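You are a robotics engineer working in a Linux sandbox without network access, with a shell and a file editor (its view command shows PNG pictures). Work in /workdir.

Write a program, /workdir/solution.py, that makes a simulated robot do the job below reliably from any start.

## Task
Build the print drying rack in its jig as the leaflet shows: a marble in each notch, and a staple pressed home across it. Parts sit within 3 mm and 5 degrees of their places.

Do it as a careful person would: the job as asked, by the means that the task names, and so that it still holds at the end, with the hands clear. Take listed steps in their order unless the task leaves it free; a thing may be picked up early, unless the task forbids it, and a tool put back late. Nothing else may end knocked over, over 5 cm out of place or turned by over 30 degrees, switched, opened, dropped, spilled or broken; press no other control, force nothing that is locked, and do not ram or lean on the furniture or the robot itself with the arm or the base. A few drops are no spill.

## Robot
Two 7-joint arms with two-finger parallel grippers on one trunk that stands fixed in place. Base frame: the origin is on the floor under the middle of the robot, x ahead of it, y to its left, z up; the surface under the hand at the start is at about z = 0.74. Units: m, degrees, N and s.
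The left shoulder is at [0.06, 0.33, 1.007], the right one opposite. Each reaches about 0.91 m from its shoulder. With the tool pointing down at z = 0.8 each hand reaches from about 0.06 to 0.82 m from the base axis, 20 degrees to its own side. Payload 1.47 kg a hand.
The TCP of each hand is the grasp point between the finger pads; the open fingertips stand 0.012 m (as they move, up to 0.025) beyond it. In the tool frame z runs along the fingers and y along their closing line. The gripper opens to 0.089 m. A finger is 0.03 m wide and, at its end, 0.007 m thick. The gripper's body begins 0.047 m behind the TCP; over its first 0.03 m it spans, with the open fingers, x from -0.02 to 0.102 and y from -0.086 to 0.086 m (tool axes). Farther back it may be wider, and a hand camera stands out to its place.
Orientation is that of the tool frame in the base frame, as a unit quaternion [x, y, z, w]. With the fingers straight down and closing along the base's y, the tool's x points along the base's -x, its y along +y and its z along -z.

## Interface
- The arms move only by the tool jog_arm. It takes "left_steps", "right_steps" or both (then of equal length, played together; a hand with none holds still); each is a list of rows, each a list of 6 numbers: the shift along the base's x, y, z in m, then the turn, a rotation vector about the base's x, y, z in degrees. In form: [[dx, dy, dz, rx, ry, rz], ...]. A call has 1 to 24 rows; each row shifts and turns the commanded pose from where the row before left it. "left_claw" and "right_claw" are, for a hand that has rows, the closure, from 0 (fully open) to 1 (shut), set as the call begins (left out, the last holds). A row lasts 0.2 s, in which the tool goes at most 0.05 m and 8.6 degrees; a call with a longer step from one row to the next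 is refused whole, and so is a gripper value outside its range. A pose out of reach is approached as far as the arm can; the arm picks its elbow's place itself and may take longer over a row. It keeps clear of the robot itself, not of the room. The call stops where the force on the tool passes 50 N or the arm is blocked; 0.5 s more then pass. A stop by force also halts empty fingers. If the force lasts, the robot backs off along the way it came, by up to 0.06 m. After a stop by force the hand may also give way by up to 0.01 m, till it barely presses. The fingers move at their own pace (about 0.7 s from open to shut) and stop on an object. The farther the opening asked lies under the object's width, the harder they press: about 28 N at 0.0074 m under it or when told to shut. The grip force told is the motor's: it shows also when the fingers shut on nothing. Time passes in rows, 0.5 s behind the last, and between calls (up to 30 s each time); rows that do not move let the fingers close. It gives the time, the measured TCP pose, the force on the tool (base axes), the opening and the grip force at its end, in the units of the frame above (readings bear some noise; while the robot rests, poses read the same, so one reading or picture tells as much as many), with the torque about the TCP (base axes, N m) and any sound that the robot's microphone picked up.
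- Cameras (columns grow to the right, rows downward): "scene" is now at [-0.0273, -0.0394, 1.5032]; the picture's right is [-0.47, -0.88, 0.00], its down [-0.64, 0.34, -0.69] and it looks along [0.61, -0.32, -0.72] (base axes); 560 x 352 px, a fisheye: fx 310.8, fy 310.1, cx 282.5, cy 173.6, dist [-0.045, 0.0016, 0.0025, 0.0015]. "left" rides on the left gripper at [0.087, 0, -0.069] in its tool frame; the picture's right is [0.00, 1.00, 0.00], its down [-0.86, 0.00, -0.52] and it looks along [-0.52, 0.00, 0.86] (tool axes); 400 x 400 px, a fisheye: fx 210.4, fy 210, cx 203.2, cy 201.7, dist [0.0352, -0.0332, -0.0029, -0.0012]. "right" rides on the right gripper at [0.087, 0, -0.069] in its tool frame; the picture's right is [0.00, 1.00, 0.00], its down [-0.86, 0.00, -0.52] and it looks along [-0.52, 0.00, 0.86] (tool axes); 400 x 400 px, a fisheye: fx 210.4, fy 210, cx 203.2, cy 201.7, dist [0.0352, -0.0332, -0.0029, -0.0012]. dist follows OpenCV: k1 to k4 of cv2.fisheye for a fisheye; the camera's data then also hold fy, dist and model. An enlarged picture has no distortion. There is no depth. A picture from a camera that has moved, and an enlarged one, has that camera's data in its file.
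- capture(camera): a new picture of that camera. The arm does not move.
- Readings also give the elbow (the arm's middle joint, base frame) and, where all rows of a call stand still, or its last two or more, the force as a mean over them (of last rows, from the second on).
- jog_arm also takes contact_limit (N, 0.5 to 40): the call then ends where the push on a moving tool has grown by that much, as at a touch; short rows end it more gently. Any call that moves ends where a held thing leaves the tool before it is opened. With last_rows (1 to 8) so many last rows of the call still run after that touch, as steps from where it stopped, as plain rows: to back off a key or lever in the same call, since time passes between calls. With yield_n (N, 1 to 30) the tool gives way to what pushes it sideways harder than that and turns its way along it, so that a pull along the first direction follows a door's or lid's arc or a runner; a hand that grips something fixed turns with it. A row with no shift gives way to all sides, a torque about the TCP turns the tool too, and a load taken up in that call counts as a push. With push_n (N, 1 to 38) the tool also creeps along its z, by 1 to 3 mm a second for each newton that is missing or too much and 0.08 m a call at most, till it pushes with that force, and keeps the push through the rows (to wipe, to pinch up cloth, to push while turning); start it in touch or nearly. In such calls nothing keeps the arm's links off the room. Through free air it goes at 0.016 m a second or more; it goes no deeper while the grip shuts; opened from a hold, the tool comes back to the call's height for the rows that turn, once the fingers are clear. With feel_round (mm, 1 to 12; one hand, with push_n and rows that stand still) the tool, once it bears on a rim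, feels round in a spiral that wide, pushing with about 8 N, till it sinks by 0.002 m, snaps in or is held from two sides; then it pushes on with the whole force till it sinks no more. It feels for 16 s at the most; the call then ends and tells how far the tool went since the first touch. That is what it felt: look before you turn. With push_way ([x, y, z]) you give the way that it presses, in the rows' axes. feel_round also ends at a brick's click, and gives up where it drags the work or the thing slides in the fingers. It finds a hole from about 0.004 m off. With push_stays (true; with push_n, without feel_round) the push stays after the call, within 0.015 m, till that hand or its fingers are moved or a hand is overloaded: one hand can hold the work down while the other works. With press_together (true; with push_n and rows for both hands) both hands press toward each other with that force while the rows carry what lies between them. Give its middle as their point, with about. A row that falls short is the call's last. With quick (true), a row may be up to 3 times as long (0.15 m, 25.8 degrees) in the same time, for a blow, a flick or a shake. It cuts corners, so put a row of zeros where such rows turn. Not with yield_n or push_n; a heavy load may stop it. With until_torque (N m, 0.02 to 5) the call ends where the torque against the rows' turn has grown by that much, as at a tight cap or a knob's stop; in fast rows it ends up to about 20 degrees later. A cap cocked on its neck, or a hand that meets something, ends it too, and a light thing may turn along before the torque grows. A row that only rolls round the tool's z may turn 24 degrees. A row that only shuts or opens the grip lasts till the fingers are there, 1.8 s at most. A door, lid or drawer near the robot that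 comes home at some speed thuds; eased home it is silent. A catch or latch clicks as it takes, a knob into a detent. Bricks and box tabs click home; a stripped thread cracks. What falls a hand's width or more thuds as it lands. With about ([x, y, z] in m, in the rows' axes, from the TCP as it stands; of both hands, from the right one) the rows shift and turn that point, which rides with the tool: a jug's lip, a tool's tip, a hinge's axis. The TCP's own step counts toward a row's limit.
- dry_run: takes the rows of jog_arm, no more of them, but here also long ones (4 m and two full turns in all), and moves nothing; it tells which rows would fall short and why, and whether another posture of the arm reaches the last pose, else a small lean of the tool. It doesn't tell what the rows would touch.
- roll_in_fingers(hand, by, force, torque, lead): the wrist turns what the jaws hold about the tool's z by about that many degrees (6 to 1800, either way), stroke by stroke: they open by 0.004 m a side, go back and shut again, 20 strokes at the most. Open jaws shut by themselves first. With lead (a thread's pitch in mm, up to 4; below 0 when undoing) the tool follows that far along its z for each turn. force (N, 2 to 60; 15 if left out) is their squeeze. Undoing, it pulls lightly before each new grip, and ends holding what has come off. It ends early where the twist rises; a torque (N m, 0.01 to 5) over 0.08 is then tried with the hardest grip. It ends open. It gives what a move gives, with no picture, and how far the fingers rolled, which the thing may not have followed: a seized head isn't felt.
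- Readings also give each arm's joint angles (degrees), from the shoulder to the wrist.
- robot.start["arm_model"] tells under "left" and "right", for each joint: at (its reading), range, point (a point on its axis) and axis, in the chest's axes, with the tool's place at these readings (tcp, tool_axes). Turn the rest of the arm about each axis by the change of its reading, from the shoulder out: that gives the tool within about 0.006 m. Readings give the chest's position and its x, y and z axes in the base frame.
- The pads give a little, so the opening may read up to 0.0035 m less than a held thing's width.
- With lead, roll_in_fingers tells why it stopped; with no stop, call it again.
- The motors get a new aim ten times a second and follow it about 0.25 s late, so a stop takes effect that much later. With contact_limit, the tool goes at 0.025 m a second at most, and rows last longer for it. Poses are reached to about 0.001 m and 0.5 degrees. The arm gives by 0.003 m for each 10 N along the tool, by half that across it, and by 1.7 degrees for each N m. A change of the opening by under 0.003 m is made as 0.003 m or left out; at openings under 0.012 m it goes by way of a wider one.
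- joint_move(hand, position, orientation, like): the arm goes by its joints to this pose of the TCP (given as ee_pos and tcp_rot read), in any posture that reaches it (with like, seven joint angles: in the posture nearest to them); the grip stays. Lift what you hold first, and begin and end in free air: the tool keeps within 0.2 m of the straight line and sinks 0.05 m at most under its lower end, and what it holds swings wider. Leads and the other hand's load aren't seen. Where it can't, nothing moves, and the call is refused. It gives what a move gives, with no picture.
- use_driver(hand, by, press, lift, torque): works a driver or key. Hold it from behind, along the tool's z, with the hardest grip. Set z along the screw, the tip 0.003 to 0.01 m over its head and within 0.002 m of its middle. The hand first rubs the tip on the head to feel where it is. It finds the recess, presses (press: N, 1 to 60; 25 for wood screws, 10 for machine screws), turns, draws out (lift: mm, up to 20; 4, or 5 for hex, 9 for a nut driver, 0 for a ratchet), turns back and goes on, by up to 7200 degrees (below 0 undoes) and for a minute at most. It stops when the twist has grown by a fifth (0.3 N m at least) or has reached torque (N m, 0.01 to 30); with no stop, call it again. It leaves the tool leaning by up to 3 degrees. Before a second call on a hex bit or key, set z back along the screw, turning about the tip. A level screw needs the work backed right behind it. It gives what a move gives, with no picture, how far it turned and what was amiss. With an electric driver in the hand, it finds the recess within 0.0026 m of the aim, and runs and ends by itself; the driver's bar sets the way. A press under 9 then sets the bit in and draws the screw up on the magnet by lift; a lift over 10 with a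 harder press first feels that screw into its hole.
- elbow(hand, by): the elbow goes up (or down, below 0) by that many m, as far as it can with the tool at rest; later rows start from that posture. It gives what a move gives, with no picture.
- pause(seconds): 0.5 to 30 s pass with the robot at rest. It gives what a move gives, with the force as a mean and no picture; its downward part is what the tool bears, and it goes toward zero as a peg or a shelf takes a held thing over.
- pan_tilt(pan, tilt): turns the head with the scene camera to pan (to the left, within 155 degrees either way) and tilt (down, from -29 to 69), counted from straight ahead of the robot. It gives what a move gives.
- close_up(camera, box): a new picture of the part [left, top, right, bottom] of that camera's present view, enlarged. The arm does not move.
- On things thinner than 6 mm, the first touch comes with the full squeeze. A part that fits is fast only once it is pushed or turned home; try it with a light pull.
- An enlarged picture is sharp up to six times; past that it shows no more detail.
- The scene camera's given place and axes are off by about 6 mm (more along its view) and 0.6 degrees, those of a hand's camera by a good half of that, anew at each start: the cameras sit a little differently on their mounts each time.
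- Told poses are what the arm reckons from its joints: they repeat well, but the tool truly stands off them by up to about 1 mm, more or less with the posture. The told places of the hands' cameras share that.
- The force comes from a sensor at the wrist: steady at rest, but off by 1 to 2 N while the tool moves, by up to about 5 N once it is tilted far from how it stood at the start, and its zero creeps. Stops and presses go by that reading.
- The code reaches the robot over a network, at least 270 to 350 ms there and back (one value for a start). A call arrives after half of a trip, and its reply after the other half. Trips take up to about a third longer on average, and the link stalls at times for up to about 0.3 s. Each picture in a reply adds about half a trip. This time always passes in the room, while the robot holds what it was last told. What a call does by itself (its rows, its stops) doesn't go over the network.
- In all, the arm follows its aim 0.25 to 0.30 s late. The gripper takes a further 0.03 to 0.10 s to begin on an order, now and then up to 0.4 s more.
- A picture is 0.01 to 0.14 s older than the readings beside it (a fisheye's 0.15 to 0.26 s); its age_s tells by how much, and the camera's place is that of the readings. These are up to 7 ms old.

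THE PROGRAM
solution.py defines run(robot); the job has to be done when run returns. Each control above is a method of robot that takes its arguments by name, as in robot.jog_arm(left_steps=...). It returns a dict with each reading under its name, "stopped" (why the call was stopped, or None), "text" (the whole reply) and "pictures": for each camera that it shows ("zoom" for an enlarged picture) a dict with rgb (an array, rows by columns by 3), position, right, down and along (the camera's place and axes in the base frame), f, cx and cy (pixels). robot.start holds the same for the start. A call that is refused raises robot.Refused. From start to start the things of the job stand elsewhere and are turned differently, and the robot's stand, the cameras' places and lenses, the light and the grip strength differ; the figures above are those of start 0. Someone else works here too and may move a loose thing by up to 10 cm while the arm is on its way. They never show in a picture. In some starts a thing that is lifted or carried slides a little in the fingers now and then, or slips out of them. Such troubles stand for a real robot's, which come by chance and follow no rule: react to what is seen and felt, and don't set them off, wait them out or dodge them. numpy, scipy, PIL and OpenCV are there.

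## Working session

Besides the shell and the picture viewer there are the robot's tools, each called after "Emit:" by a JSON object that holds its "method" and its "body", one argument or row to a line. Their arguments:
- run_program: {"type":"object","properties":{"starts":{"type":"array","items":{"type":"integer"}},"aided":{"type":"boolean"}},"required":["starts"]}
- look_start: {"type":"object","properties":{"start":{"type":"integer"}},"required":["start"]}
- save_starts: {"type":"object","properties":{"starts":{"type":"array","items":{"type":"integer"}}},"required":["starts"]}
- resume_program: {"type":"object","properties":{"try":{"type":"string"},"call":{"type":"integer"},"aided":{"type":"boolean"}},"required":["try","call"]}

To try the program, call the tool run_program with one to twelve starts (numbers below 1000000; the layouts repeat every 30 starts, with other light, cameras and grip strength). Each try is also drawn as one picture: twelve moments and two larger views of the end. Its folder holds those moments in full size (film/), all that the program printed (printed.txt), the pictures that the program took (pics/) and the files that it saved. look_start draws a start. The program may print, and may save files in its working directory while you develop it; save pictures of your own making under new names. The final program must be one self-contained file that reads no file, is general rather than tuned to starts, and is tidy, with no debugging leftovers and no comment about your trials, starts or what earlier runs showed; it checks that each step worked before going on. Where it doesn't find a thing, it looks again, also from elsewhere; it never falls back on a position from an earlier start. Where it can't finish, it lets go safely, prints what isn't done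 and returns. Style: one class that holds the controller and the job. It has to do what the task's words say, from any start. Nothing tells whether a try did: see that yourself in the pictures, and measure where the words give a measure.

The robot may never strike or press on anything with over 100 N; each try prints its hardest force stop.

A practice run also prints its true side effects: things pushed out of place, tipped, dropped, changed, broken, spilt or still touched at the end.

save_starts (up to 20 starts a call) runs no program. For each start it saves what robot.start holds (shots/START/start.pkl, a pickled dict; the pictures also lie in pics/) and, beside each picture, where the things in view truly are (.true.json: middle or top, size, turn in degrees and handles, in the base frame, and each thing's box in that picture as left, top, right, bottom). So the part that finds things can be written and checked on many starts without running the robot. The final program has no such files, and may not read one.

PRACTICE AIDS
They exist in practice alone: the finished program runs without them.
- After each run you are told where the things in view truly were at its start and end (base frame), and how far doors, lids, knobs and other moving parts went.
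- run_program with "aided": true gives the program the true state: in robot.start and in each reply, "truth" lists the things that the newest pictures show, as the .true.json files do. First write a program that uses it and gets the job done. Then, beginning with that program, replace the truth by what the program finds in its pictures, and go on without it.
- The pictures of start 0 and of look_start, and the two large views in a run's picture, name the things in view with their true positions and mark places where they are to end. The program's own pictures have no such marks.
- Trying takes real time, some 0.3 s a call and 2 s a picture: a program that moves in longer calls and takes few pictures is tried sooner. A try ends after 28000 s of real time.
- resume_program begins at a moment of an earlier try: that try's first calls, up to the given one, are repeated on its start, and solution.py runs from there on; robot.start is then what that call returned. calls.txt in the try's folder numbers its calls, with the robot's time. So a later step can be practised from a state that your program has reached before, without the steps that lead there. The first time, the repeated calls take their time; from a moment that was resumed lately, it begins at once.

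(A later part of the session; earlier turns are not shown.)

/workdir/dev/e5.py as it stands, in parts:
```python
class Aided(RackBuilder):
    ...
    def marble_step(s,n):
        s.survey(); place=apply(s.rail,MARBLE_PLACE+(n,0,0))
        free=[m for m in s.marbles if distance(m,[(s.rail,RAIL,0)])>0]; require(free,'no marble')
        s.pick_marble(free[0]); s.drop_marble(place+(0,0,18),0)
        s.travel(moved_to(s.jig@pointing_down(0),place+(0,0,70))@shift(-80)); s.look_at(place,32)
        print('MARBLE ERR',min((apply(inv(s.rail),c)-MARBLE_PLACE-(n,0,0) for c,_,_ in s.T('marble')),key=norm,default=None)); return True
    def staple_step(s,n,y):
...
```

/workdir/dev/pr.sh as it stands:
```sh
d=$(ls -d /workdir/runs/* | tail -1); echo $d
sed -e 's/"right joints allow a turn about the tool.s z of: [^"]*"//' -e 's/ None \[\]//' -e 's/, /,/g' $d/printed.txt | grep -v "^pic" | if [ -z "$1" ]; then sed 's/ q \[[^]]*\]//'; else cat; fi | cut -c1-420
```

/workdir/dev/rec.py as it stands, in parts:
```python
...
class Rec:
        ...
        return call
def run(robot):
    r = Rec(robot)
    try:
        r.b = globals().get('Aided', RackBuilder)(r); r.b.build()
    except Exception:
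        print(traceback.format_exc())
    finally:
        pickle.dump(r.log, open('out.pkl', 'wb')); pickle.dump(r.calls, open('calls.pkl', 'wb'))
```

View /workdir/runs/008_start0/film.png

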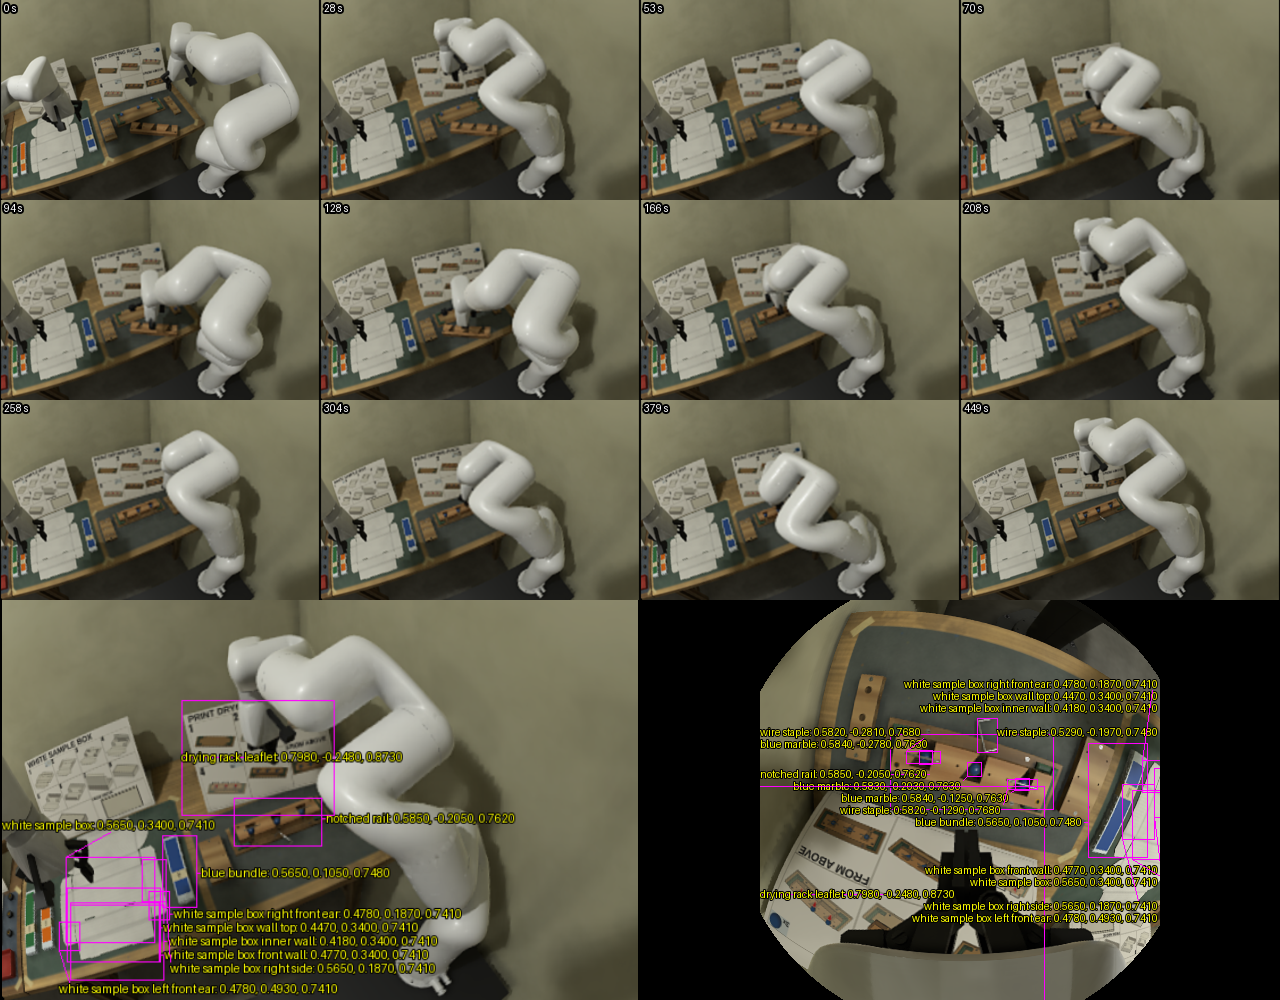

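```bash
cd /workdir && grep -B6 -A12 "SETBACK BUMP" runs/008_start0/printed.txt | grep "^#" | sed -e 's/  */ /g' | cut -c1-200; grep -E "^#(69|70|71|72) " runs/008_start0/printed.txt | cut -c1-150; grep -E "^#(3[89]|4[0-3]) " runs/008_start7/printed.txt| cut -c1-150; ls runs/008_start0; cat > dev/sum.sh <<'EOF'
for r in /workdir/runs/$1_*; do echo == $(basename $r); grep -E "${2:-STOP|SETBACK|heard|REFUSED|MARBLE|STUCK|Error}" $r/printed.txt | grep -v -e "changed by as much" -e "heard: snap" | sed -e 's/  */ /g' -e 's/; the commanded.*//' -e 's/stopped in row//' -e 's/(right hand)://' | cut -c1-${3:-170}; done
EOF
python3 - <<'EOF'
s=open('/workdir/dev/rec.py').read()
s=s.replace("""def run(robot):
    r = Rec(robot)
""","""def run(robot):
    r = Rec(robot); out = sys.stdout; sys.stdout = open('log.txt', 'w')
""").replace("""    finally:
""","""    finally:
        sys.stdout.close(); sys.stdout = out
""")
open('/workdir/dev/rec.py','w').write(s)
EOF
sed -i 's/printed.txt/log.txt/' dev/sum.sh; cat dev/p/1_*.py dev/p/2_*.py dev/p/3_*.py dev/e5.py dev/rec.py > solution.py
```

```text
#53 t88.7 rail_step>set_fingers [ 595.3 -214.3 989.8] F [-0.1 -0.1 -0.5] w 68.0 0.0 
#54 t94.3 rail_step>travel>swing [ 436.9 -227. 832.2] F [-0.5 -0.4 0. ] w 68.0 0.1 
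#55 pic20 rail_step>look
#56 pic21 rail_step>look_at
#57 t98.4 rail_step>slide [ 437.4 -227.5 784.6] F [-0.4 -0.9 1.1] w 68.0 0.8 STOP stopped in row 12 (right hand): the force on the tool changed by as much as was asked; the commanded pose now 
#58 t100.2 rail_step>slide [ 436.9 -226.5 832.5] F [-0.1 0.1 -0.2] w 68.0 0.0 
#59 pic22 look
#60 t102.2 set_fingers [ 436.9 -226.3 832.5] F [-0.3 0. 0. ] w 77.9 0.0 
#61 t103.4 slide [ 436.7 -226.3 834.9] F [ 0. -0.4 -0.2] w 77.9 0.0 
#62 t105.2 rail_step>survey>set_fingers [ 436.7 -226.2 834.8] F [-0.2 -0.6 -0.1] w 0.0 20.6 
#63 t110.8 rail_step>survey>travel>swing [ 594.9 -214.8 990.2] F [-0.4 -0.2 -0.2] w 0.0 21.0 
#64 pic23 rail_step>survey>look
#65 t113.2 rail_step>set_fingers [ 594.9 -214.8 990.3] F [-0.3 -0.1 -0.1] w 68.0 0.0 
#66 t118.7 rail_step>travel>swing [ 440.6 -186.7 832.2] F [-0.1 -0.2 -0.1] w 68.0 0.1 
#67 pic24 rail_step>look
#68 pic25 rail_step>look_at
#69 t123.1 rail_step>slide [ 441.  -186.8  772.3] F [-0.2 -0.2 -0.1] w 68.0 0.0 
#70 t124.6 rail_step>set_fingers [ 441.  -187.   772.4] F [-1.  -0.1  0.2] w 56.1 28.1 
#71 pic26 rail_step>look
#72 t127.6 rail_step>rise>slide [ 440.3 -186.5  819.3] F [-0.7 -0.1 -0.4] w 2.7 3.6 STOP stopped in row 9 (right hand): the held thing left the tool; 
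#38 t70.1 rail_step>slide [ 475.1 -308.   772.4] F [0.2 0.  0. ] w 67.9 0.1 
#39 t72.2 rail_step>set_fingers [ 474.6 -308.   772.3] F [-0.9 -0.2  0.6] w 55.9 27.5 
#40 pic15 rail_step>look
#41 t75.8 rail_step>rise>slide [ 475.  -307.8  827.8] F [ 0.  -0.2 -2.3] w 55.9 27.6 
#42 pic16 rail_step>look
#43 t79.0 rail_step>travel>swing [ 534.  -309.6  845.1] F [ 0.1  0.7 -0.1] w 0.0 16.8 STOP stopped (right hand): the held thing left the tool; the com
calls.pkl
calls.txt
film
film.png
out.pkl
pics
printed.txt
solution.py
```

Emit:
{"method": "run_program", "body": {
  "starts": [31,32,35,36,38,41,42,43,49,54],
  "aided": true
}}

```text
start 31: the program ran to its end; ended at 383 s after 212 calls; force stops 0; side effects: none; picture: runs/009_start31/film.png
truly, at the start (base frame, m): notched rail middle [0.442, -0.258, 0.753], turned -114.0 degrees; blue marble middle [0.485, -0.497, 0.75], turned 150.0 degrees; blue marble middle [0.567, -0.483, 0.75], turned -164.0 degrees; blue marble middle [0.629, -0.496, 0.75], turned -125.0 degrees; wire staple middle [0.5, -0.055, 0.757], turned -90.0 degrees; wire staple middle [0.545, -0.055, 0.757], turned -90.0 degrees; white sample box right front ear middle [0.478, 0.137, 0.741], turned to -0.0 degrees (shut 90.0, open 0.0); blue bundle middle [0.565, 0.055, 0.748], turned 0.0 degrees; white sample box right side middle [0.565, 0.137, 0.741], turned to 0.0 degrees (shut 90.0, open 0.0); white sample box inner wall middle [0.418, 0.29, 0.741], turned to -0.0 degrees (shut 90.0, open 0.0); white sample box wall top middle [0.447, 0.29, 0.741], turned to -0.0 degrees (shut 90.0, open 0.0); white sample box front wall middle [0.477, 0.29, 0.741], turned to -0.0 degrees (shut 90.0, open 0.0); white sample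 box right back ear middle [0.653, 0.137, 0.741], turned to 0.0 degrees (shut 90.0, open 0.0); white sample box middle [0.565, 0.29, 0.741], turned -90.0 degrees
truly, at the end (base frame, m): notched rail middle [0.586, -0.254, 0.762], turned -90.0 degrees; blue marble middle [0.583, -0.328, 0.763], turned -22.0 degrees; blue marble middle [0.584, -0.252, 0.763], turned 16.0 degrees; blue marble middle [0.584, -0.176, 0.763], turned 55.0 degrees; wire staple middle [0.516, -0.303, 0.742], turned 66.0 degrees; wire staple middle [0.583, -0.254, 0.768], turned -90.0 degrees; wire staple middle [0.583, -0.178, 0.768], turned -90.0 degrees; drying rack leaflet middle [0.792, -0.29, 0.873], turned -80.0 degrees; white sample box inner wall middle [0.418, 0.29, 0.741], turned to -0.0 degrees (shut 90.0, open 0.0); white sample box wall top middle [0.447, 0.29, 0.741], turned to -0.0 degrees (shut 90.0, open 0.0); white sample box front wall middle [0.477, 0.29, 0.741], turned to -0.0 degrees (shut 90.0, open 0.0); white sample box right front ear middle [0.478, 0.137, 0.741], turned to -0.0 degrees (shut 90.0, open 0.0); white sample box middle [0.565, 0.29, 0.741], turned -90.0 degrees; white sample box left front ear middle [0.478, 0.443, 0.741], turned to -0.0 degrees (shut 90.0, open 0.0); white sample box right side middle [0.565, 0.137, 0.741], turned to 0.0 degrees (shut 90.0, open 0.0); blue bundle middle [0.565, 0.055, 0.748], turned 0.0 degrees
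truly, parts that move: white sample box right front ear turns from 90 (shut) to 0 (open) degrees: -0 at the start, -0 to -0 on the way, -0 at the end; white sample box right side turns from 90 (shut) to 0 (open) degrees: 0 at the start, 0 to 0 on the way, 0 at the end; white sample box inner wall turns from 90 (shut) to 0 (open) degrees: -0 at the start, -0 to -0 on the way, -0 at the end; white sample box wall top turns from 90 (shut) to 0 (open) degrees: -0 at the start, -0 to -0 on the way, -0 at the end; white sample box front wall turns from 90 (shut) to 0 (open) degrees: -0 at the start, -0 to -0 on the way, -0 at the end; white sample box right back ear turns from 90 (shut) to 0 (open) degrees: 0 at the start, 0 to 0 on the way, 0 at the end; white sample box left front ear turns from 90 (shut) to 0 (open) degrees: -0 at the start, -0 to -0 on the way, -0 at the end; white sample box left side turns from 90 (shut) to 0 (open) degrees: 0 at the start, 0 to 0 on the way, 0 at the end

start 32: the program ran to its end; ended at 13 s after 3 calls; force stops 0; side effects: none; picture: runs/009_start32/film.png
truly, at the start (base frame, m): notched rail middle [0.506, -0.19, 0.753], turned -94.0 degrees; blue marble middle [0.744, -0.453, 0.75], turned -53.0 degrees; blue marble middle [0.624, -0.202, 0.75], turned 178.0 degrees; blue marble middle [0.607, -0.472, 0.75], turned 112.0 degrees; white sample box right front ear middle [0.578, 0.187, 0.741], turned to -0.0 degrees (shut 90.0, open 0.0); blue bundle middle [0.665, 0.105, 0.748], turned 0.0 degrees; white sample box inner wall middle [0.518, 0.34, 0.741], turned to -0.0 degrees (shut 90.0, open 0.0); white sample box right side middle [0.665, 0.187, 0.741], turned to 0.0 degrees (shut 90.0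, open 0.0); white sample box wall top middle [0.547, 0.34, 0.741], turned to -0.0 degrees (shut 90.0, open 0.0)
truly, at the end (base frame, m): notched rail middle [0.506, -0.19, 0.753], turned -94.0 degrees; blue marble middle [0.744, -0.453, 0.75], turned -53.0 degrees; blue marble middle [0.624, -0.202, 0.75], turned 178.0 degrees; blue marble middle [0.607, -0.472, 0.75], turned 112.0 degrees; wire staple middle [0.6, -0.005, 0.757], turned -90.0 degrees; wire staple middle [0.645, -0.005, 0.757], turned -90.0 degrees; wire staple middle [0.69, -0.005, 0.757], turned -90.0 degrees; drying rack leaflet middle [0.888, -0.16, 0.873], turned -99.0 degrees; white sample box inner wall middle [0.518, 0.34, 0.741], turned to -0.0 degrees (shut 90.0, open 0.0); white sample box wall top middle [0.547, 0.34, 0.741], turned to -0.0 degrees (shut 90.0, open 0.0); blue bundle middle [0.665, 0.105, 0.748], turned 0.0 degrees; white sample box front wall middle [0.577, 0.34, 0.741], turned to -0.0 degrees (shut 90.0, open 0.0); white sample box right front ear middle [0.578, 0.187, 0.741], turned to -0.0 degrees (shut 90.0, open 0.0); white sample box middle [0.665, 0.34, 0.741], turned -90.0 degrees; white sample box right side middle [0.665, 0.187, 0.741], turned to 0.0 degrees (shut 90.0, open 0.0); white sample box left front ear middle [0.578, 0.493, 0.741], turned to -0.0 degrees (shut 90.0, open 0.0)
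truly, parts that move: white sample box right front ear turns from 90 (shut) to 0 (open) degrees: -0 at the start, -0 to -0 on the way, -0 at the end; white sample box inner wall turns from 90 (shut) to 0 (open) degrees: -0 at the start, -0 to -0 on the way, -0 at the end; white sample box right side turns from 90 (shut) to 0 (open) degrees: 0 at the start, 0 to 0 on the way, 0 at the end; white sample box wall top turns from 90 (shut) to 0 (open) degrees: -0 at the start, -0 to -0 on the way, -0 at the end; white sample box front wall turns from 90 (shut) to 0 (open) degrees: -0 at the start, -0 to -0 on the way, -0 at the end; white sample box left front ear turns from 90 (shut) to 0 (open) degrees: -0 at the start, -0 to -0 on the way, -0 at the end

start 35: the program ran to its end; ended at 352 s after 202 calls; force stops 0; side effects: none; picture: runs/009_start35/film.png
truly, at the start (base frame, m): notched rail middle [0.442, -0.213, 0.753], turned 90.0 degrees; blue marble middle [0.61, -0.233, 0.75], turned -157.0 degrees; blue marble middle [0.425, -0.446, 0.75], turned -127.0 degrees; blue marble middle [0.542, -0.228, 0.759], turned 57.0 degrees; wire staple middle [0.45, -0.005, 0.757], turned -90.0 degrees; wire staple middle [0.495, -0.005, 0.757], turned -90.0 degrees; wire staple middle [0.54, -0.005, 0.757], turned -90.0 degrees; blue bundle middle [0.515, 0.105, 0.748], turned 0.0 degrees; white sample box right front ear middle [0.428, 0.187, 0.741], turned to -0.0 degrees (shut 90.0, open 0.0); white sample box right side middle [0.515, 0.187, 0.741], turned to 0.0 degrees (shut 90.0, open 0.0); drying rack leaflet middle [0.77, -0.191, 0.873], turned -90.0 degrees; white sample box right back ear middle [0.603, 0.187, 0.741],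 turned to 0.0 degrees (shut 90.0, open 0.0)
truly, at the end (base frame, m): notched rail middle [0.535, -0.205, 0.762], turned -90.0 degrees; blue marble middle [0.532, -0.278, 0.763], turned -67.0 degrees; blue marble middle [0.533, -0.202, 0.763], turned 52.0 degrees; blue marble middle [0.533, -0.126, 0.763], turned -62.0 degrees; wire staple middle [0.532, -0.281, 0.768], turned -90.0 degrees; wire staple middle [0.532, -0.205, 0.768], turned -90.0 degrees; wire staple middle [0.532, -0.129, 0.768], turned -90.0 degrees; drying rack leaflet middle [0.77, -0.191, 0.873], turned -90.0 degrees; white sample box inner wall middle [0.368, 0.34, 0.741], turned to -0.0 degrees (shut 90.0, open 0.0); white sample box wall top middle [0.397, 0.34, 0.741], turned to -0.0 degrees (shut 90.0, open 0.0); white sample box front wall middle [0.427, 0.34, 0.741], turned to -0.0 degrees (shut 90.0, open 0.0); white sample box right front ear middle [0.428, 0.187, 0.741], turned to -0.0 degrees (shut 90.0, open 0.0); white sample box middle [0.515, 0.34, 0.741], turned -90.0 degrees; white sample box right side middle [0.515, 0.187, 0.741], turned to 0.0 degrees (shut 90.0, open 0.0); blue bundle middle [0.515, 0.105, 0.748], turned 0.0 degrees; white sample box left front ear middle [0.428, 0.493, 0.741], turned to -0.0 degrees (shut 90.0, open 0.0)
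truly, parts that move: white sample box right front ear turns from 90 (shut) to 0 (open) degrees: -0 at the start, -0 to -0 on the way, -0 at the end; white sample box right side turns from 90 (shut) to 0 (open) degrees: 0 at the start, 0 to 0 on the way, 0 at the end; white sample box right back ear turns from 90 (shut) to 0 (open) degrees: 0 at the start, 0 to 0 on the way, 0 at the end; white sample box inner wall turns from 90 (shut) to 0 (open) degrees: -0 at the start, -0 to -0 on the way, -0 at the end; white sample box wall top turns from 90 (shut) to 0 (open) degrees: -0 at the start, -0 to -0 on the way, -0 at the end; white sample box front wall turns from 90 (shut) to 0 (open) degrees: -0 at the start, -0 to -0 on the way, -0 at the end; white sample box left front ear turns from 90 (shut) to 0 (open) degrees: -0 at the start, -0 to -0 on the way, -0 at the end; white sample box back wall turns from 90 (shut) to 0 (open) degrees: -0 at the start, -0 to -0 on the way, -0 at the end

start 36: the program ran to its end; ended at 382 s after 217 calls; force stops 0; side effects: none; picture: runs/009_start36/film.png
truly, at the start (base frame, m): notched rail middle [0.379, -0.35, 0.753], turned -109.0 degrees; blue marble middle [0.592, -0.409, 0.75], turned -18.0 degrees; blue marble middle [0.677, -0.316, 0.75], turned -4.0 degrees; blue marble middle [0.612, -0.343, 0.75], turned -144.0 degrees; wire staple middle [0.45, -0.005, 0.757], turned -90.0 degrees; wire staple middle [0.495, -0.005, 0.757], turned -90.0 degrees; wire staple middle [0.54, -0.005, 0.757], turned -90.0 degrees; blue bundle middle [0.515, 0.105, 0.748], turned 0.0 degrees; white sample box right front ear middle [0.428, 0.187, 0.741], turned to -0.0 degrees (shut 90.0, open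 0.0); white sample box right side middle [0.515, 0.187, 0.741], turned to 0.0 degrees (shut 90.0, open 0.0); white sample box right back ear middle [0.603, 0.187, 0.741], turned to 0.0 degrees (shut 90.0, open 0.0); white sample box right lid wing middle [0.689, 0.199, 0.741], turned to 0.0 degrees (shut 90.0, open 0.0); white sample box front wall middle [0.427, 0.34, 0.741], turned to -0.0 degrees (shut 90.0, open 0.0); white sample box middle [0.515, 0.34, 0.741], turned -90.0 degrees; white sample box wall top middle [0.397, 0.34, 0.741], turned to -0.0 degrees (shut 90.0, open 0.0); white sample box inner wall middle [0.368, 0.34, 0.741], turned to -0.0 degrees (shut 90.0, open 0.0)
truly, at the end (base frame, m): notched rail middle [0.535, -0.205, 0.762], turned -90.0 degrees; blue marble middle [0.532, -0.276, 0.763], turned -95.0 degrees; blue marble middle [0.533, -0.202, 0.763], turned 72.0 degrees; blue marble middle [0.533, -0.127, 0.763], turned 141.0 degrees; wire staple middle [0.51, -0.288, 0.768], turned 0.0 degrees; wire staple middle [0.536, -0.203, 0.781], turned -79.0 degrees; wire staple middle [0.533, -0.129, 0.768], turned -90.0 degrees; drying rack leaflet middle [0.785, -0.252, 0.873], turned -79.0 degrees; white sample box inner wall middle [0.368, 0.34, 0.741], turned to -0.0 degrees (shut 90.0, open 0.0); white sample box wall top middle [0.397, 0.34, 0.741], turned to -0.0 degrees (shut 90.0, open 0.0); white sample box front wall middle [0.427, 0.34, 0.741], turned to -0.0 degrees (shut 90.0, open 0.0); white sample box right front ear middle [0.428, 0.187, 0.741], turned to -0.0 degrees (shut 90.0, open 0.0); white sample box middle [0.515, 0.34, 0.741], turned -90.0 degrees; white sample box right side middle [0.515, 0.187, 0.741], turned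 to 0.0 degrees (shut 90.0, open 0.0); blue bundle middle [0.515, 0.105, 0.748], turned 0.0 degrees; white sample box left front ear middle [0.428, 0.493, 0.741], turned to -0.0 degrees (shut 90.0, open 0.0)
truly, parts that move: white sample box right front ear turns from 90 (shut) to 0 (open) degrees: -0 at the start, -0 to -0 on the way, -0 at the end; white sample box right side turns from 90 (shut) to 0 (open) degrees: 0 at the start, 0 to 0 on the way, 0 at the end; white sample box right back ear turns from 90 (shut) to 0 (open) degrees: 0 at the start, 0 to 0 on the way, 0 at the end; white sample box right lid wing turns from 90 (shut) to 0 (open) degrees: 0 at the start, 0 to 0 on the way, 0 at the end; white sample box front wall turns from 90 (shut) to 0 (open) degrees: -0 at the start, -0 to -0 on the way, -0 at the end; white sample box wall top turns from 90 (shut) to 0 (open) degrees: -0 at the start, -0 to -0 on the way, -0 at the end; white sample box inner wall turns from 90 (shut) to 0 (open) degrees: -0 at the start, -0 to -0 on the way, -0 at the end; white sample box left front ear turns from 90 (shut) to 0 (open) degrees: -0 at the start, -0 to -0 on the way, -0 at the end

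start 38: the program ran to its end; ended at 403 s after 220 calls; force stops 1, the hardest at 52 N; side effects: none; picture: runs/009_start38/film.png
truly, at the start (base frame, m): notched rail middle [0.516, -0.27, 0.753], turned -91.0 degrees; blue marble middle [0.573, -0.227, 0.75], turned -168.0 degrees; blue marble middle [0.556, -0.498, 0.75], turned -135.0 degrees; blue marble middle [0.445, -0.298, 0.75], turned -134.0 degrees; wire staple middle [0.55, -0.055, 0.757], turned -90.0 degrees; wire staple middle [0.595, -0.055, 0.757], turned -90.0 degrees; white sample box right front ear middle [0.528, 0.137, 0.741], turned to -0.0 degrees (shut 90.0, open 0.0); blue bundle middle [0.615, 0.055, 0.748], turned 0.0 degrees; white sample box right side middle [0.615, 0.137, 0.741], turned to 0.0 degrees (shut 90.0, open 0.0); white sample box inner wall middle [0.468, 0.29, 0.741], turned to -0.0 degrees (shut 90.0, open 0.0); white sample box wall top middle [0.497, 0.29, 0.741], turned to -0.0 degrees (shut 90.0, open 0.0); white sample box front wall middle [0.527, 0.29, 0.741], turned to -0.0 degrees (shut 90.0, open 0.0); white sample box right back ear middle [0.703, 0.137, 0.741], turned to 0.0 degrees (shut 90.0, open 0.0); white sample box middle [0.615, 0.29, 0.741], turned -90.0 degrees; white sample box back wall middle [0.703, 0.29, 0.741], turned to -0.0 degrees (shut 90.0, open 0.0); white sample box right lid wing middle [0.789, 0.149, 0.741], turned to 0.0 degrees (shut 90.0, open 0.0)
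truly, at the end (base frame, m): notched rail middle [0.634, -0.255, 0.762], turned -90.0 degrees; blue marble middle [0.624, -0.326, 0.763], turned 126.0 degrees; blue marble middle [0.624, -0.25, 0.763], turned 70.0 degrees; blue marble middle [0.624, -0.174, 0.763], turned -108.0 degrees; wire staple middle [0.605, -0.357, 0.764], turned 116.0 degrees; wire staple middle [0.631, -0.255, 0.768], turned -90.0 degrees; wire staple middle [0.624, -0.182, 0.781], turned -69.0 degrees; drying rack leaflet middle [0.871, -0.306, 0.873], turned -86.0 degrees; white sample box inner wall middle [0.468, 0.29, 0.741], turned to -0.0 degrees (shut 90.0, open 0.0); white sample box wall top middle [0.497, 0.29, 0.741], turned to -0.0 degrees (shut 90.0, open 0.0); white sample box front wall middle [0.527, 0.29, 0.741], turned to -0.0 degrees (shut 90.0, open 0.0); white sample box right front ear middle [0.528, 0.137, 0.741], turned to -0.0 degrees (shut 90.0, open 0.0); white sample box left front ear middle [0.528, 0.443, 0.741], turned to -0.0 degrees (shut 90.0, open 0.0); white sample box middle [0.615, 0.29, 0.741], turned -90.0 degrees; blue bundle middle [0.615, 0.055, 0.748], turned 0.0 degrees; white sample box right side middle [0.615, 0.137, 0.741], turned to 0.0 degrees (shut 90.0, open 0.0)
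truly, parts that move: white sample box right front ear turns from 90 (shut) to 0 (open) degrees: -0 at the start, -0 to -0 on the way, -0 at the end; white sample box right side turns from 90 (shut) to 0 (open) degrees: 0 at the start, 0 to 0 on the way, 0 at the end; white sample box inner wall turns from 90 (shut) to 0 (open) degrees: -0 at the start, -0 to -0 on the way, -0 at the end; white sample box wall top turns from 90 (shut) to 0 (open) degrees: -0 at the start, -0 to -0 on the way, -0 at the end; white sample box front wall turns from 90 (shut) to 0 (open) degrees: -0 at the start, -0 to -0 on the way, -0 at the end; white sample box right back ear turns from 90 (shut) to 0 (open) degrees: 0 at the start, 0 to 0 on the way, 0 at the end; white sample box back wall turns from 90 (shut) to 0 (open) degrees: -0 at the start, -0 to -0 on the way, -0 at the end; white sample box right lid wing turns from 90 (shut) to 0 (open) degrees: 0 at the start, 0 to 0 on the way, 0 at the end

start 41: the program ran to its end; ended at 81 s after 59 calls; force stops 0; side effects: none; picture: runs/009_start41/film.png
truly, at the start (base frame, m): notched rail middle [0.39, -0.239, 0.753], turned -70.0 degrees; blue marble middle [0.52, -0.314, 0.759], turned 41.0 degrees; blue marble middle [0.527, -0.1, 0.759], turned -51.0 degrees; blue marble middle [0.61, -0.214, 0.75], turned -46.0 degrees; wire staple middle [0.45, -0.005, 0.757], turned -90.0 degrees; wire staple middle [0.495, -0.005, 0.757], turned -90.0 degrees; wire staple middle [0.54, -0.005, 0.757], turned -90.0 degrees; white sample box right front ear middle [0.428, 0.187, 0.741], turned to -0.0 degrees (shut 90.0, open 0.0); blue bundle middle [0.515, 0.105, 0.748], turned 0.0 degrees; white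 sample box right side middle [0.515, 0.187, 0.741], turned to 0.0 degrees (shut 90.0, open 0.0); white sample box right back ear middle [0.603, 0.187, 0.741], turned to 0.0 degrees (shut 90.0, open 0.0); white sample box wall top middle [0.397, 0.34, 0.741], turned to -0.0 degrees (shut 90.0, open 0.0); white sample box inner wall middle [0.368, 0.34, 0.741], turned to -0.0 degrees (shut 90.0, open 0.0); white sample box front wall middle [0.427, 0.34, 0.741], turned to -0.0 degrees (shut 90.0, open 0.0); white sample box middle [0.515, 0.34, 0.741], turned -90.0 degrees
truly, at the end (base frame, m): notched rail middle [0.39, -0.239, 0.753], turned -70.0 degrees; blue marble middle [0.52, -0.314, 0.759], turned 41.0 degrees; blue marble middle [0.527, -0.1, 0.759], turned -51.0 degrees; blue marble middle [0.61, -0.214, 0.75], turned -46.0 degrees; wire staple middle [0.45, -0.005, 0.757], turned -90.0 degrees; wire staple middle [0.495, -0.005, 0.757], turned -90.0 degrees; wire staple middle [0.54, -0.005, 0.757], turned -90.0 degrees; drying rack leaflet middle [0.779, -0.123, 0.873], turned -92.0 degrees; white sample box inner wall middle [0.368, 0.34, 0.741], turned to -0.0 degrees (shut 90.0, open 0.0); white sample box wall top middle [0.397, 0.34, 0.741], turned to -0.0 degrees (shut 90.0, open 0.0); white sample box front wall middle [0.427, 0.34, 0.741], turned to -0.0 degrees (shut 90.0, open 0.0); white sample box right front ear middle [0.428, 0.187, 0.741], turned to -0.0 degrees (shut 90.0, open 0.0); white sample box middle [0.515, 0.34, 0.741], turned -90.0 degrees; white sample box right side middle [0.515, 0.187, 0.741], turned to 0.0 degrees (shut 90.0, open 0.0); blue bundle middle [0.515, 0.105, 0.748], turned 0.0 degrees; white sample box left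 front ear middle [0.428, 0.493, 0.741], turned to -0.0 degrees (shut 90.0, open 0.0)
truly, parts that move: white sample box right front ear turns from 90 (shut) to 0 (open) degrees: -0 at the start, -0 to -0 on the way, -0 at the end; white sample box right side turns from 90 (shut) to 0 (open) degrees: 0 at the start, 0 to 0 on the way, 0 at the end; white sample box right back ear turns from 90 (shut) to 0 (open) degrees: 0 at the start, 0 to 0 on the way, 0 at the end; white sample box wall top turns from 90 (shut) to 0 (open) degrees: -0 at the start, -0 to -0 on the way, -0 at the end; white sample box inner wall turns from 90 (shut) to 0 (open) degrees: -0 at the start, -0 to -0 on the way, -0 at the end; white sample box front wall turns from 90 (shut) to 0 (open) degrees: -0 at the start, -0 to -0 on the way, -0 at the end; white sample box left front ear turns from 90 (shut) to 0 (open) degrees: -0 at the start, -0 to -0 on the way, -0 at the end; white sample box back wall turns from 90 (shut) to 0 (open) degrees: -0 at the start, -0 to -0 on the way, -0 at the end

start 42: the program ran to its end; ended at 314 s after 177 calls; force stops 0; side effects: none; picture: runs/009_start42/film.png
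truly, at the start (base frame, m): notched rail middle [0.312, -0.181, 0.753], turned -100.0 degrees; blue marble middle [0.304, -0.39, 0.75], turned -66.0 degrees; blue marble middle [0.56, -0.119, 0.75], turned 95.0 degrees; blue marble middle [0.526, -0.383, 0.75], turned -63.0 degrees; wire staple middle [0.35, -0.005, 0.757], turned -90.0 degrees; wire staple middle [0.395, -0.005, 0.757], turned -90.0 degrees; wire staple middle [0.44, -0.005, 0.757], turned -90.0 degrees; drying rack leaflet middle [0.69, -0.24, 0.873], turned -81.0 degrees; blue bundle middle [0.415, 0.105, 0.748], turned 0.0 degrees; white sample box right side middle [0.415, 0.187, 0.741], turned to 0.0 degrees (shut 90.0, open 0.0); white sample box right front ear middle [0.328, 0.187, 0.741], turned to -0.0 degrees (shut 90.0, open 0.0); white sample box right back ear middle [0.503, 0.187, 0.741], turned to 0.0 degrees (shut 90.0, open 0.0); white sample box right lid wing middle [0.59, 0.199, 0.741], turned to 0.0 degrees (shut 90.0, open 0.0)
truly, at the end (base frame, m): notched rail middle [0.435, -0.206, 0.762], turned -90.0 degrees; blue marble middle [0.433, -0.279, 0.763], turned -156.0 degrees; blue marble middle [0.432, -0.202, 0.763], turned 170.0 degrees; blue marble middle [0.433, -0.128, 0.763], turned -108.0 degrees; wire staple middle [0.432, -0.282, 0.768], turned -90.0 degrees; wire staple middle [0.432, -0.206, 0.768], turned -90.0 degrees; wire staple middle [0.432, -0.13, 0.768], turned -90.0 degrees; drying rack leaflet middle [0.69, -0.24, 0.873], turned -81.0 degrees; white sample box middle [0.415, 0.34, 0.741], turned -90.0 degrees; white sample box front wall middle [0.327, 0.34, 0.741], turned to -0.0 degrees (shut 90.0, open 0.0); white sample box right side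 middle [0.415, 0.187, 0.741], turned to 0.0 degrees (shut 90.0, open 0.0); white sample box right front ear middle [0.328, 0.187, 0.741], turned to -0.0 degrees (shut 90.0, open 0.0); white sample box wall top middle [0.297, 0.34, 0.741], turned to -0.0 degrees (shut 90.0, open 0.0); white sample box inner wall middle [0.268, 0.34, 0.741], turned to -0.0 degrees (shut 90.0, open 0.0); white sample box back wall middle [0.504, 0.34, 0.741], turned to -0.0 degrees (shut 90.0, open 0.0); white sample box right back ear middle [0.503, 0.187, 0.741], turned to 0.0 degrees (shut 90.0, open 0.0)
truly, parts that move: white sample box right side turns from 90 (shut) to 0 (open) degrees: 0 at the start, 0 to 0 on the way, 0 at the end; white sample box right front ear turns from 90 (shut) to 0 (open) degrees: -0 at the start, -0 to -0 on the way, -0 at the end; white sample box right back ear turns from 90 (shut) to 0 (open) degrees: 0 at the start, 0 to 0 on the way, 0 at the end; white sample box right lid wing turns from 90 (shut) to 0 (open) degrees: 0 at the start, 0 to 0 on the way, 0 at the end; white sample box front wall turns from 90 (shut) to 0 (open) degrees: -0 at the start, -0 to -0 on the way, -0 at the end; white sample box wall top turns from 90 (shut) to 0 (open) degrees: -0 at the start, -0 to -0 on the way, -0 at the end; white sample box inner wall turns from 90 (shut) to 0 (open) degrees: -0 at the start, -0 to -0 on the way, -0 at the end; white sample box back wall turns from 90 (shut) to 0 (open) degrees: -0 at the start, -0 to -0 on the way, -0 at the end

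start 43: the program ran to its end; ended at 146 s after 102 calls; force stops 0; side effects: none; picture: runs/009_start43/film.png
truly, at the start (base frame, m): notched rail middle [0.366, -0.233, 0.753], turned -89.0 degrees; blue marble middle [0.575, -0.479, 0.75], turned -140.0 degrees; blue marble middle [0.523, -0.165, 0.759], turned 7.0 degrees; blue marble middle [0.517, -0.283, 0.759], turned 128.0 degrees; wire staple middle [0.45, -0.005, 0.757], turned -90.0 degrees; wire staple middle [0.495, -0.005, 0.757], turned -90.0 degrees; wire staple middle [0.54, -0.005, 0.757], turned -90.0 degrees; blue bundle middle [0.515, 0.105, 0.748], turned 0.0 degrees; white sample box right front ear middle [0.428, 0.187, 0.741], turned to -0.0 degrees (shut 90.0, open 0.0); white sample box right side middle [0.515, 0.187, 0.741], turned to 0.0 degrees (shut 90.0, open 0.0); white sample box right back ear middle [0.603, 0.187, 0.741], turned to 0.0 degrees (shut 90.0, open 0.0); white sample box front wall middle [0.427, 0.34, 0.741], turned to -0.0 degrees (shut 90.0, open 0.0); white sample box right lid wing middle [0.69, 0.199, 0.741], turned to 0.0 degrees (shut 90.0, open 0.0); white sample box wall top middle [0.397, 0.34, 0.741], turned to -0.0 degrees (shut 90.0, open 0.0); white sample box middle [0.515, 0.34, 0.741], turned -90.0 degrees; white sample box inner wall middle [0.368, 0.34, 0.741], turned to -0.0 degrees (shut 90.0, open 0.0)
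truly, at the end (base frame, m): notched rail middle [0.536, -0.204, 0.762], turned -90.0 degrees; blue marble middle [0.575, -0.479, 0.75], turned -140.0 degrees; blue marble middle [0.45, -0.395, 0.762], turned -50.0 degrees; blue marble middle [0.495, -0.395, 0.762], turned 97.0 degrees; wire staple middle [0.45, -0.005, 0.757], turned -90.0 degrees; wire staple middle [0.495, -0.005, 0.757], turned -90.0 degrees; wire staple middle [0.54, -0.005, 0.757], turned -90.0 degrees; drying rack leaflet middle [0.768, -0.228, 0.873], turned -94.0 degrees; white sample box inner wall middle [0.368, 0.34, 0.741], turned to -0.0 degrees (shut 90.0, open 0.0); white sample box wall top middle [0.397, 0.34, 0.741], turned to -0.0 degrees (shut 90.0, open 0.0); white sample box front wall middle [0.427, 0.34, 0.741], turned to -0.0 degrees (shut 90.0, open 0.0); white sample box right front ear middle [0.428, 0.187, 0.741], turned to -0.0 degrees (shut 90.0, open 0.0); white sample box middle [0.515, 0.34, 0.741], turned -90.0 degrees; white sample box right side middle [0.515, 0.187, 0.741], turned to 0.0 degrees (shut 90.0, open 0.0); blue bundle middle [0.515, 0.105, 0.748], turned 0.0 degrees; white sample box left front ear middle [0.428, 0.493, 0.741], turned to -0.0 degrees (shut 90.0, open 0.0)
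truly, parts that move: white sample box right front ear turns from 90 (shut) to 0 (open) degrees: -0 at the start, -0 to -0 on the way, -0 at the end; white sample box right side turns from 90 (shut) to 0 (open) degrees: 0 at the start, 0 to 0 on the way, 0 at the end; white sample box right back ear turns from 90 (shut) to 0 (open) degrees: 0 at the start, 0 to 0 on the way, 0 at the end; white sample box front wall turns from 90 (shut) to 0 (open) degrees: -0 at the start, -0 to -0 on the way, -0 at the end; white sample box right lid wing turns from 90 (shut) to 0 (open) degrees: 0 at the start, 0 to 0 on the way, 0 at the end; white sample box wall top turns from 90 (shut) to 0 (open) degrees: -0 at the start, -0 to -0 on the way, -0 at the end; white sample box inner wall turns from 90 (shut) to 0 (open) degrees: -0 at the start, -0 to -0 on the way, -0 at the end; white sample box left front ear turns from 90 (shut) to 0 (open) degrees: -0 at the start, -0 to -0 on the way, -0 at the end

start 49: the program ran to its end; ended at 416 s after 243 calls; force stops 0; side effects: none; picture: runs/009_start49/film.png
truly, at the start (base frame, m): notched rail middle [0.431, -0.332, 0.753], turned -94.0 degrees; blue marble middle [0.575, -0.27, 0.759], turned 158.0 degrees; blue marble middle [0.617, -0.239, 0.759], turned -138.0 degrees; blue marble middle [0.568, -0.308, 0.759], turned 180.0 degrees; wire staple middle [0.5, -0.055, 0.757], turned -90.0 degrees; wire staple middle [0.545, -0.055, 0.757], turned -90.0 degrees; wire staple middle [0.59, -0.055, 0.757], turned -90.0 degrees; blue bundle middle [0.565, 0.055, 0.748], turned 0.0 degrees; white sample box right front ear middle [0.478, 0.137, 0.741], turned to -0.0 degrees (shut 90.0,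 open 0.0); white sample box right side middle [0.565, 0.137, 0.741], turned to 0.0 degrees (shut 90.0, open 0.0); white sample box right back ear middle [0.653, 0.137, 0.741], turned to 0.0 degrees (shut 90.0, open 0.0); white sample box wall top middle [0.447, 0.29, 0.741], turned to -0.0 degrees (shut 90.0, open 0.0); white sample box front wall middle [0.477, 0.29, 0.741], turned to -0.0 degrees (shut 90.0, open 0.0); white sample box inner wall middle [0.418, 0.29, 0.741], turned to -0.0 degrees (shut 90.0, open 0.0); white sample box middle [0.565, 0.29, 0.741], turned -90.0 degrees; white sample box right lid wing middle [0.739, 0.149, 0.741], turned to 0.0 degrees (shut 90.0, open 0.0)
truly, at the end (base frame, m): notched rail middle [0.585, -0.254, 0.762], turned -90.0 degrees; blue marble middle [0.582, -0.328, 0.763], turned 38.0 degrees; blue marble middle [0.584, -0.251, 0.763], turned 98.0 degrees; blue marble middle [0.583, -0.175, 0.763], turned 63.0 degrees; wire staple middle [0.582, -0.33, 0.768], turned -90.0 degrees; wire staple middle [0.582, -0.254, 0.768], turned -90.0 degrees; wire staple middle [0.581, -0.178, 0.768], turned -90.0 degrees; drying rack leaflet middle [0.844, -0.281, 0.873], turned -72.0 degrees; white sample box inner wall middle [0.418, 0.29, 0.741], turned to -0.0 degrees (shut 90.0, open 0.0); white sample box wall top middle [0.447, 0.29, 0.741], turned to -0.0 degrees (shut 90.0, open 0.0); white sample box front wall middle [0.477, 0.29, 0.741], turned to -0.0 degrees (shut 90.0, open 0.0); white sample box right front ear middle [0.478, 0.137, 0.741], turned to -0.0 degrees (shut 90.0, open 0.0); white sample box middle [0.565, 0.29, 0.741], turned -90.0 degrees; white sample box left front ear middle [0.478, 0.443,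 0.741], turned to -0.0 degrees (shut 90.0, open 0.0); white sample box right side middle [0.565, 0.137, 0.741], turned to 0.0 degrees (shut 90.0, open 0.0); blue bundle middle [0.565, 0.055, 0.748], turned 0.0 degrees
truly, parts that move: white sample box right front ear turns from 90 (shut) to 0 (open) degrees: -0 at the start, -0 to -0 on the way, -0 at the end; white sample box right side turns from 90 (shut) to 0 (open) degrees: 0 at the start, 0 to 0 on the way, 0 at the end; white sample box right back ear turns from 90 (shut) to 0 (open) degrees: 0 at the start, 0 to 0 on the way, 0 at the end; white sample box wall top turns from 90 (shut) to 0 (open) degrees: -0 at the start, -0 to -0 on the way, -0 at the end; white sample box front wall turns from 90 (shut) to 0 (open) degrees: -0 at the start, -0 to -0 on the way, -0 at the end; white sample box inner wall turns from 90 (shut) to 0 (open) degrees: -0 at the start, -0 to -0 on the way, -0 at the end; white sample box right lid wing turns from 90 (shut) to 0 (open) degrees: 0 at the start, 0 to 0 on the way, 0 at the end; white sample box left front ear turns from 90 (shut) to 0 (open) degrees: -0 at the start, -0 to -0 on the way, -0 at the end

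start 54: the program ran to its end; ended at 13 s after 3 calls; force stops 0; side effects: none; picture: runs/009_start54/film.png
truly, at the start (base frame, m): notched rail middle [0.514, -0.102, 0.753], turned -96.0 degrees; blue marble middle [0.623, -0.393, 0.764], turned 56.0 degrees; blue marble middle [0.501, -0.38, 0.75], turned 55.0 degrees; blue marble middle [0.604, -0.124, 0.75], turned 10.0 degrees; wire staple middle [0.6, -0.005, 0.757], turned -90.0 degrees; wire staple middle [0.645, -0.005, 0.757], turned -90.0 degrees; white sample box right front ear middle [0.578, 0.187, 0.741], turned to -0.0 degrees (shut 90.0, open 0.0); drying rack leaflet middle [0.842, -0.208, 0.873], turned -91.0 degrees; blue bundle middle [0.665, 0.105, 0.748], turned 0.0 degrees; white sample box right side middle [0.665, 0.187, 0.741], turned to 0.0 degrees (shut 90.0, open 0.0); white sample box inner wall middle [0.518, 0.34, 0.741], turned to -0.0 degrees (shut 90.0, open 0.0)
truly, at the end (base frame, m): notched rail middle [0.514, -0.102, 0.753], turned -96.0 degrees; blue marble middle [0.623, -0.393, 0.764], turned 56.0 degrees; blue marble middle [0.501, -0.38, 0.75], turned 55.0 degrees; blue marble middle [0.604, -0.124, 0.75], turned 10.0 degrees; wire staple middle [0.6, -0.005, 0.757], turned -90.0 degrees; wire staple middle [0.645, -0.005, 0.757], turned -90.0 degrees; wire staple middle [0.69, -0.005, 0.757], turned -90.0 degrees; drying rack leaflet middle [0.842, -0.208, 0.873], turned -91.0 degrees; white sample box inner wall middle [0.518, 0.34, 0.741], turned to -0.0 degrees (shut 90.0, open 0.0); white sample box wall top middle [0.547, 0.34, 0.741], turned to -0.0 degrees (shut 90.0, open 0.0); blue bundle middle [0.665, 0.105, 0.748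], turned 0.0 degrees; white sample box front wall middle [0.577, 0.34, 0.741], turned to -0.0 degrees (shut 90.0, open 0.0); white sample box right front ear middle [0.578, 0.187, 0.741], turned to -0.0 degrees (shut 90.0, open 0.0); white sample box middle [0.665, 0.34, 0.741], turned -90.0 degrees; white sample box right side middle [0.665, 0.187, 0.741], turned to 0.0 degrees (shut 90.0, open 0.0); white sample box left front ear middle [0.578, 0.493, 0.741], turned to -0.0 degrees (shut 90.0, open 0.0)
truly, parts that move: white sample box right front ear turns from 90 (shut) to 0 (open) degrees: -0 at the start, -0 to -0 on the way, -0 at the end; white sample box right side turns from 90 (shut) to 0 (open) degrees: 0 at the start, 0 to 0 on the way, 0 at the end; white sample box inner wall turns from 90 (shut) to 0 (open) degrees: -0 at the start, -0 to -0 on the way, -0 at the end; white sample box wall top turns from 90 (shut) to 0 (open) degrees: -0 at the start, -0 to -0 on the way, -0 at the end; white sample box front wall turns from 90 (shut) to 0 (open) degrees: -0 at the start, -0 to -0 on the way, -0 at the end; white sample box left front ear turns from 90 (shut) to 0 (open) degrees: -0 at the start, -0 to -0 on the way, -0 at the end
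```

```bash
cd /workdir; sh dev/sum.sh 009 "STOP|SETBACK|heard|REFUSED|STUCK|Error" 135 | sed -e 's/F \[[^]]*\]//' | uniq -c | sed 's/^ *1 //'; cat > dev/slips.py <<'EOF'
import re,glob,sys,numpy as np
for f in sorted(glob.glob(f'/workdir/runs/{sys.argv[1]}_*/log.txt')):
    seq=[]
    def flush():
        if len(seq)>1:
            P=np.array([s[2] for s in seq]); 
            if np.abs(P-P[0]).max()>1.9 or (seq[0][0]!='marble' and (max(s[4] for s in seq)>1 or abs(abs(seq[-1][3])-90)>1)): print(f.split('/')[-2][9:],seq[0][0],' '.join(f"{s[1]}{tuple(int(round(v)) for v in s[2]-P[0])}{s[3]:.0f}/{s[4]:.0f}".replace(' ','') for s in seq))
    for l in open(f):
        m=re.match(r'INHAND (\w+) (\w+) \[(.*)\] (\S+) (\S+)',l)
        if m:
            if m[2]=='grip': flush(); seq=[]
            seq.append((m[1],m[2],np.array(m[3].split(),float),float(m[4]),float(m[5])))
    flush()
EOF
python3 dev/slips.py 009; grep -h "MARBLE ERR" runs/009*/log.txt | sed 's/MARBLE ERR//;s/  */ /g' | tr -d '\n'
```

```text
== 009_start31
#22 t43.1 rail_step>rise>slide [ 442.1 -257.8 810.9]  w 6.7 3.5 STOP  8  the held thing left the tool
SETBACK LOST rail
STUCK
#129 t238.5 staple_step [ 583.7 -318. 799.6]  w 35.3 0.1 STOP  3  the held thing left the tool
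== 009_start32
 raise RuntimeError(trouble)
RuntimeError: the arm has no clear way
== 009_start35
== 009_start36
#24 t46.2 rail_step>travel>swing [ 535.4 -205.4 817.4]  w 0.0 14.4 STOP stopped  the held thing left the tool
SETBACK the arm was stopped on its way
STUCK
#130 t222.6 staple_step [ 533.4 -281.1 803.5]  w 35.2 0.0 STOP  3  the held thing left the tool
STUCK
#168 t300.9 staple_step [ 531.2 -203.9 801.8]  w 49.5 27.6 STOP  3  it sank and bears again, or is held from two sides
== 009_start38
STUCK
#114 t207.8 staple_step [ 626.5 -333.7 799.5]  w 35.7 1.1 STOP  3  the held thing left the tool
STUCK
#208 t383.9 staple_step [ 634.7 -175.7 817.9]  w 0.0 17.1 STOP  2  the force on the tool passed its limit at 52 N (the
SETBACK the arm has no clear way
== 009_start41
      8 SETBACK no grasp
 raise RuntimeError(trouble)
RuntimeError: gave up
== 009_start42
== 009_start43
      5 SETBACK no grasp
 raise RuntimeError(trouble)
RuntimeError: gave up
== 009_start49
STUCK
#171 t282.7 staple_step [ 583.7 -329.4 798.1]  w 51.1 27.9 STOP  3  it sank and bears again, or is held from two sides
STUCK
#199 t335.5 staple_step [ 582.1 -253.2 797.7]  w 51.1 27.5 STOP  3  it sank and bears again, or is held from two sides
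STUCK
#230 t395.9 staple_step [ 580.4 -177.1 803.4]  w 51.1 28.0 STOP  3  it sank and bears again, or is held from two sides
== 009_start54
 raise RuntimeError(trouble)
RuntimeError: the arm has no clear way
31 notched grip(0,0,0)-114/0 lift(1,6,38)-113/0
31 marble grip(0,0,0)150/1 lifted(0,0,-1)150/1 over(1,0,-3)-29/12 low(1,1,-3)-29/12
31 marble grip(0,0,0)-125/0 lifted(0,0,0)-125/0 over(1,0,-3)55/12 low(0,0,-3)55/12
31 staple grip(0,0,0)-90/0 lift(0,-1,0)-90/0 over(0,0,-1)-84/0 low(0,0,-1)-84/1 in(0,0,-1)-84/0 felt(68,13,33)66/90
36 notched grip(0,0,0)-109/0 lift(-1,0,6)-109/1
36 staple grip(0,0,0)-90/0 lift(0,0,0)-90/0 over(0,1,-1)-82/1 low(0,0,-1)-82/1 in(0,0,-1)-82/1 felt(23,-14,11)21/6
36 staple grip(0,0,0)-90/0 lift(0,0,0)-90/0 over(0,0,-1)-83/0 low(0,0,-1)-83/0 in(0,0,-1)-83/1 felt(-2,0,-4)-80/13
38 marble grip(0,0,0)-136/0 lifted(0,0,0)-135/1 over(2,0,-2)44/12 low(1,0,-2)44/12
38 staple grip(0,0,0)-90/0 lift(0,0,1)-90/1 over(0,0,0)-97/1 low(0,0,0)-97/1 in(0,0,-1)-98/0 felt(22,4,12)118/90
38 staple grip(0,0,0)-90/0 lift(0,0,1)-90/1 over(0,-1,0)-90/1 low(0,-1,0)-90/2 in(0,0,1)-90/1
38 staple grip(0,0,0)-90/0 lift(0,0,0)-90/0 over(0,0,-1)-84/0 low(0,0,-1)-85/0 in(1,0,-2)-84/1 felt(0,0,-7)-72/20
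49 staple grip(0,0,0)-90/0 lift(0,1,0)-90/0 over(0,0,0)-90/0 low(0,0,0)-90/0 in(0,0,0)-90/0 felt(0,0,-4)-90/0
 [-1. 0. 0.] [1. 0. 0.] [1. 0. 0.] [0. 0. 0.] [0. 0. 0.] [0. 0. 0.] [0. 0. 0.] [0. 0. 0.] [1. 0. 0.] [1. 0. 0.] [1. 1. 0.] [0. 0. 0.] [-0. 0. 0.] [-1. -1. 0.] [1. 0. 0.] [ 1. -1. 0.] [0. 1. 0.] [0. 0. 0.]
```

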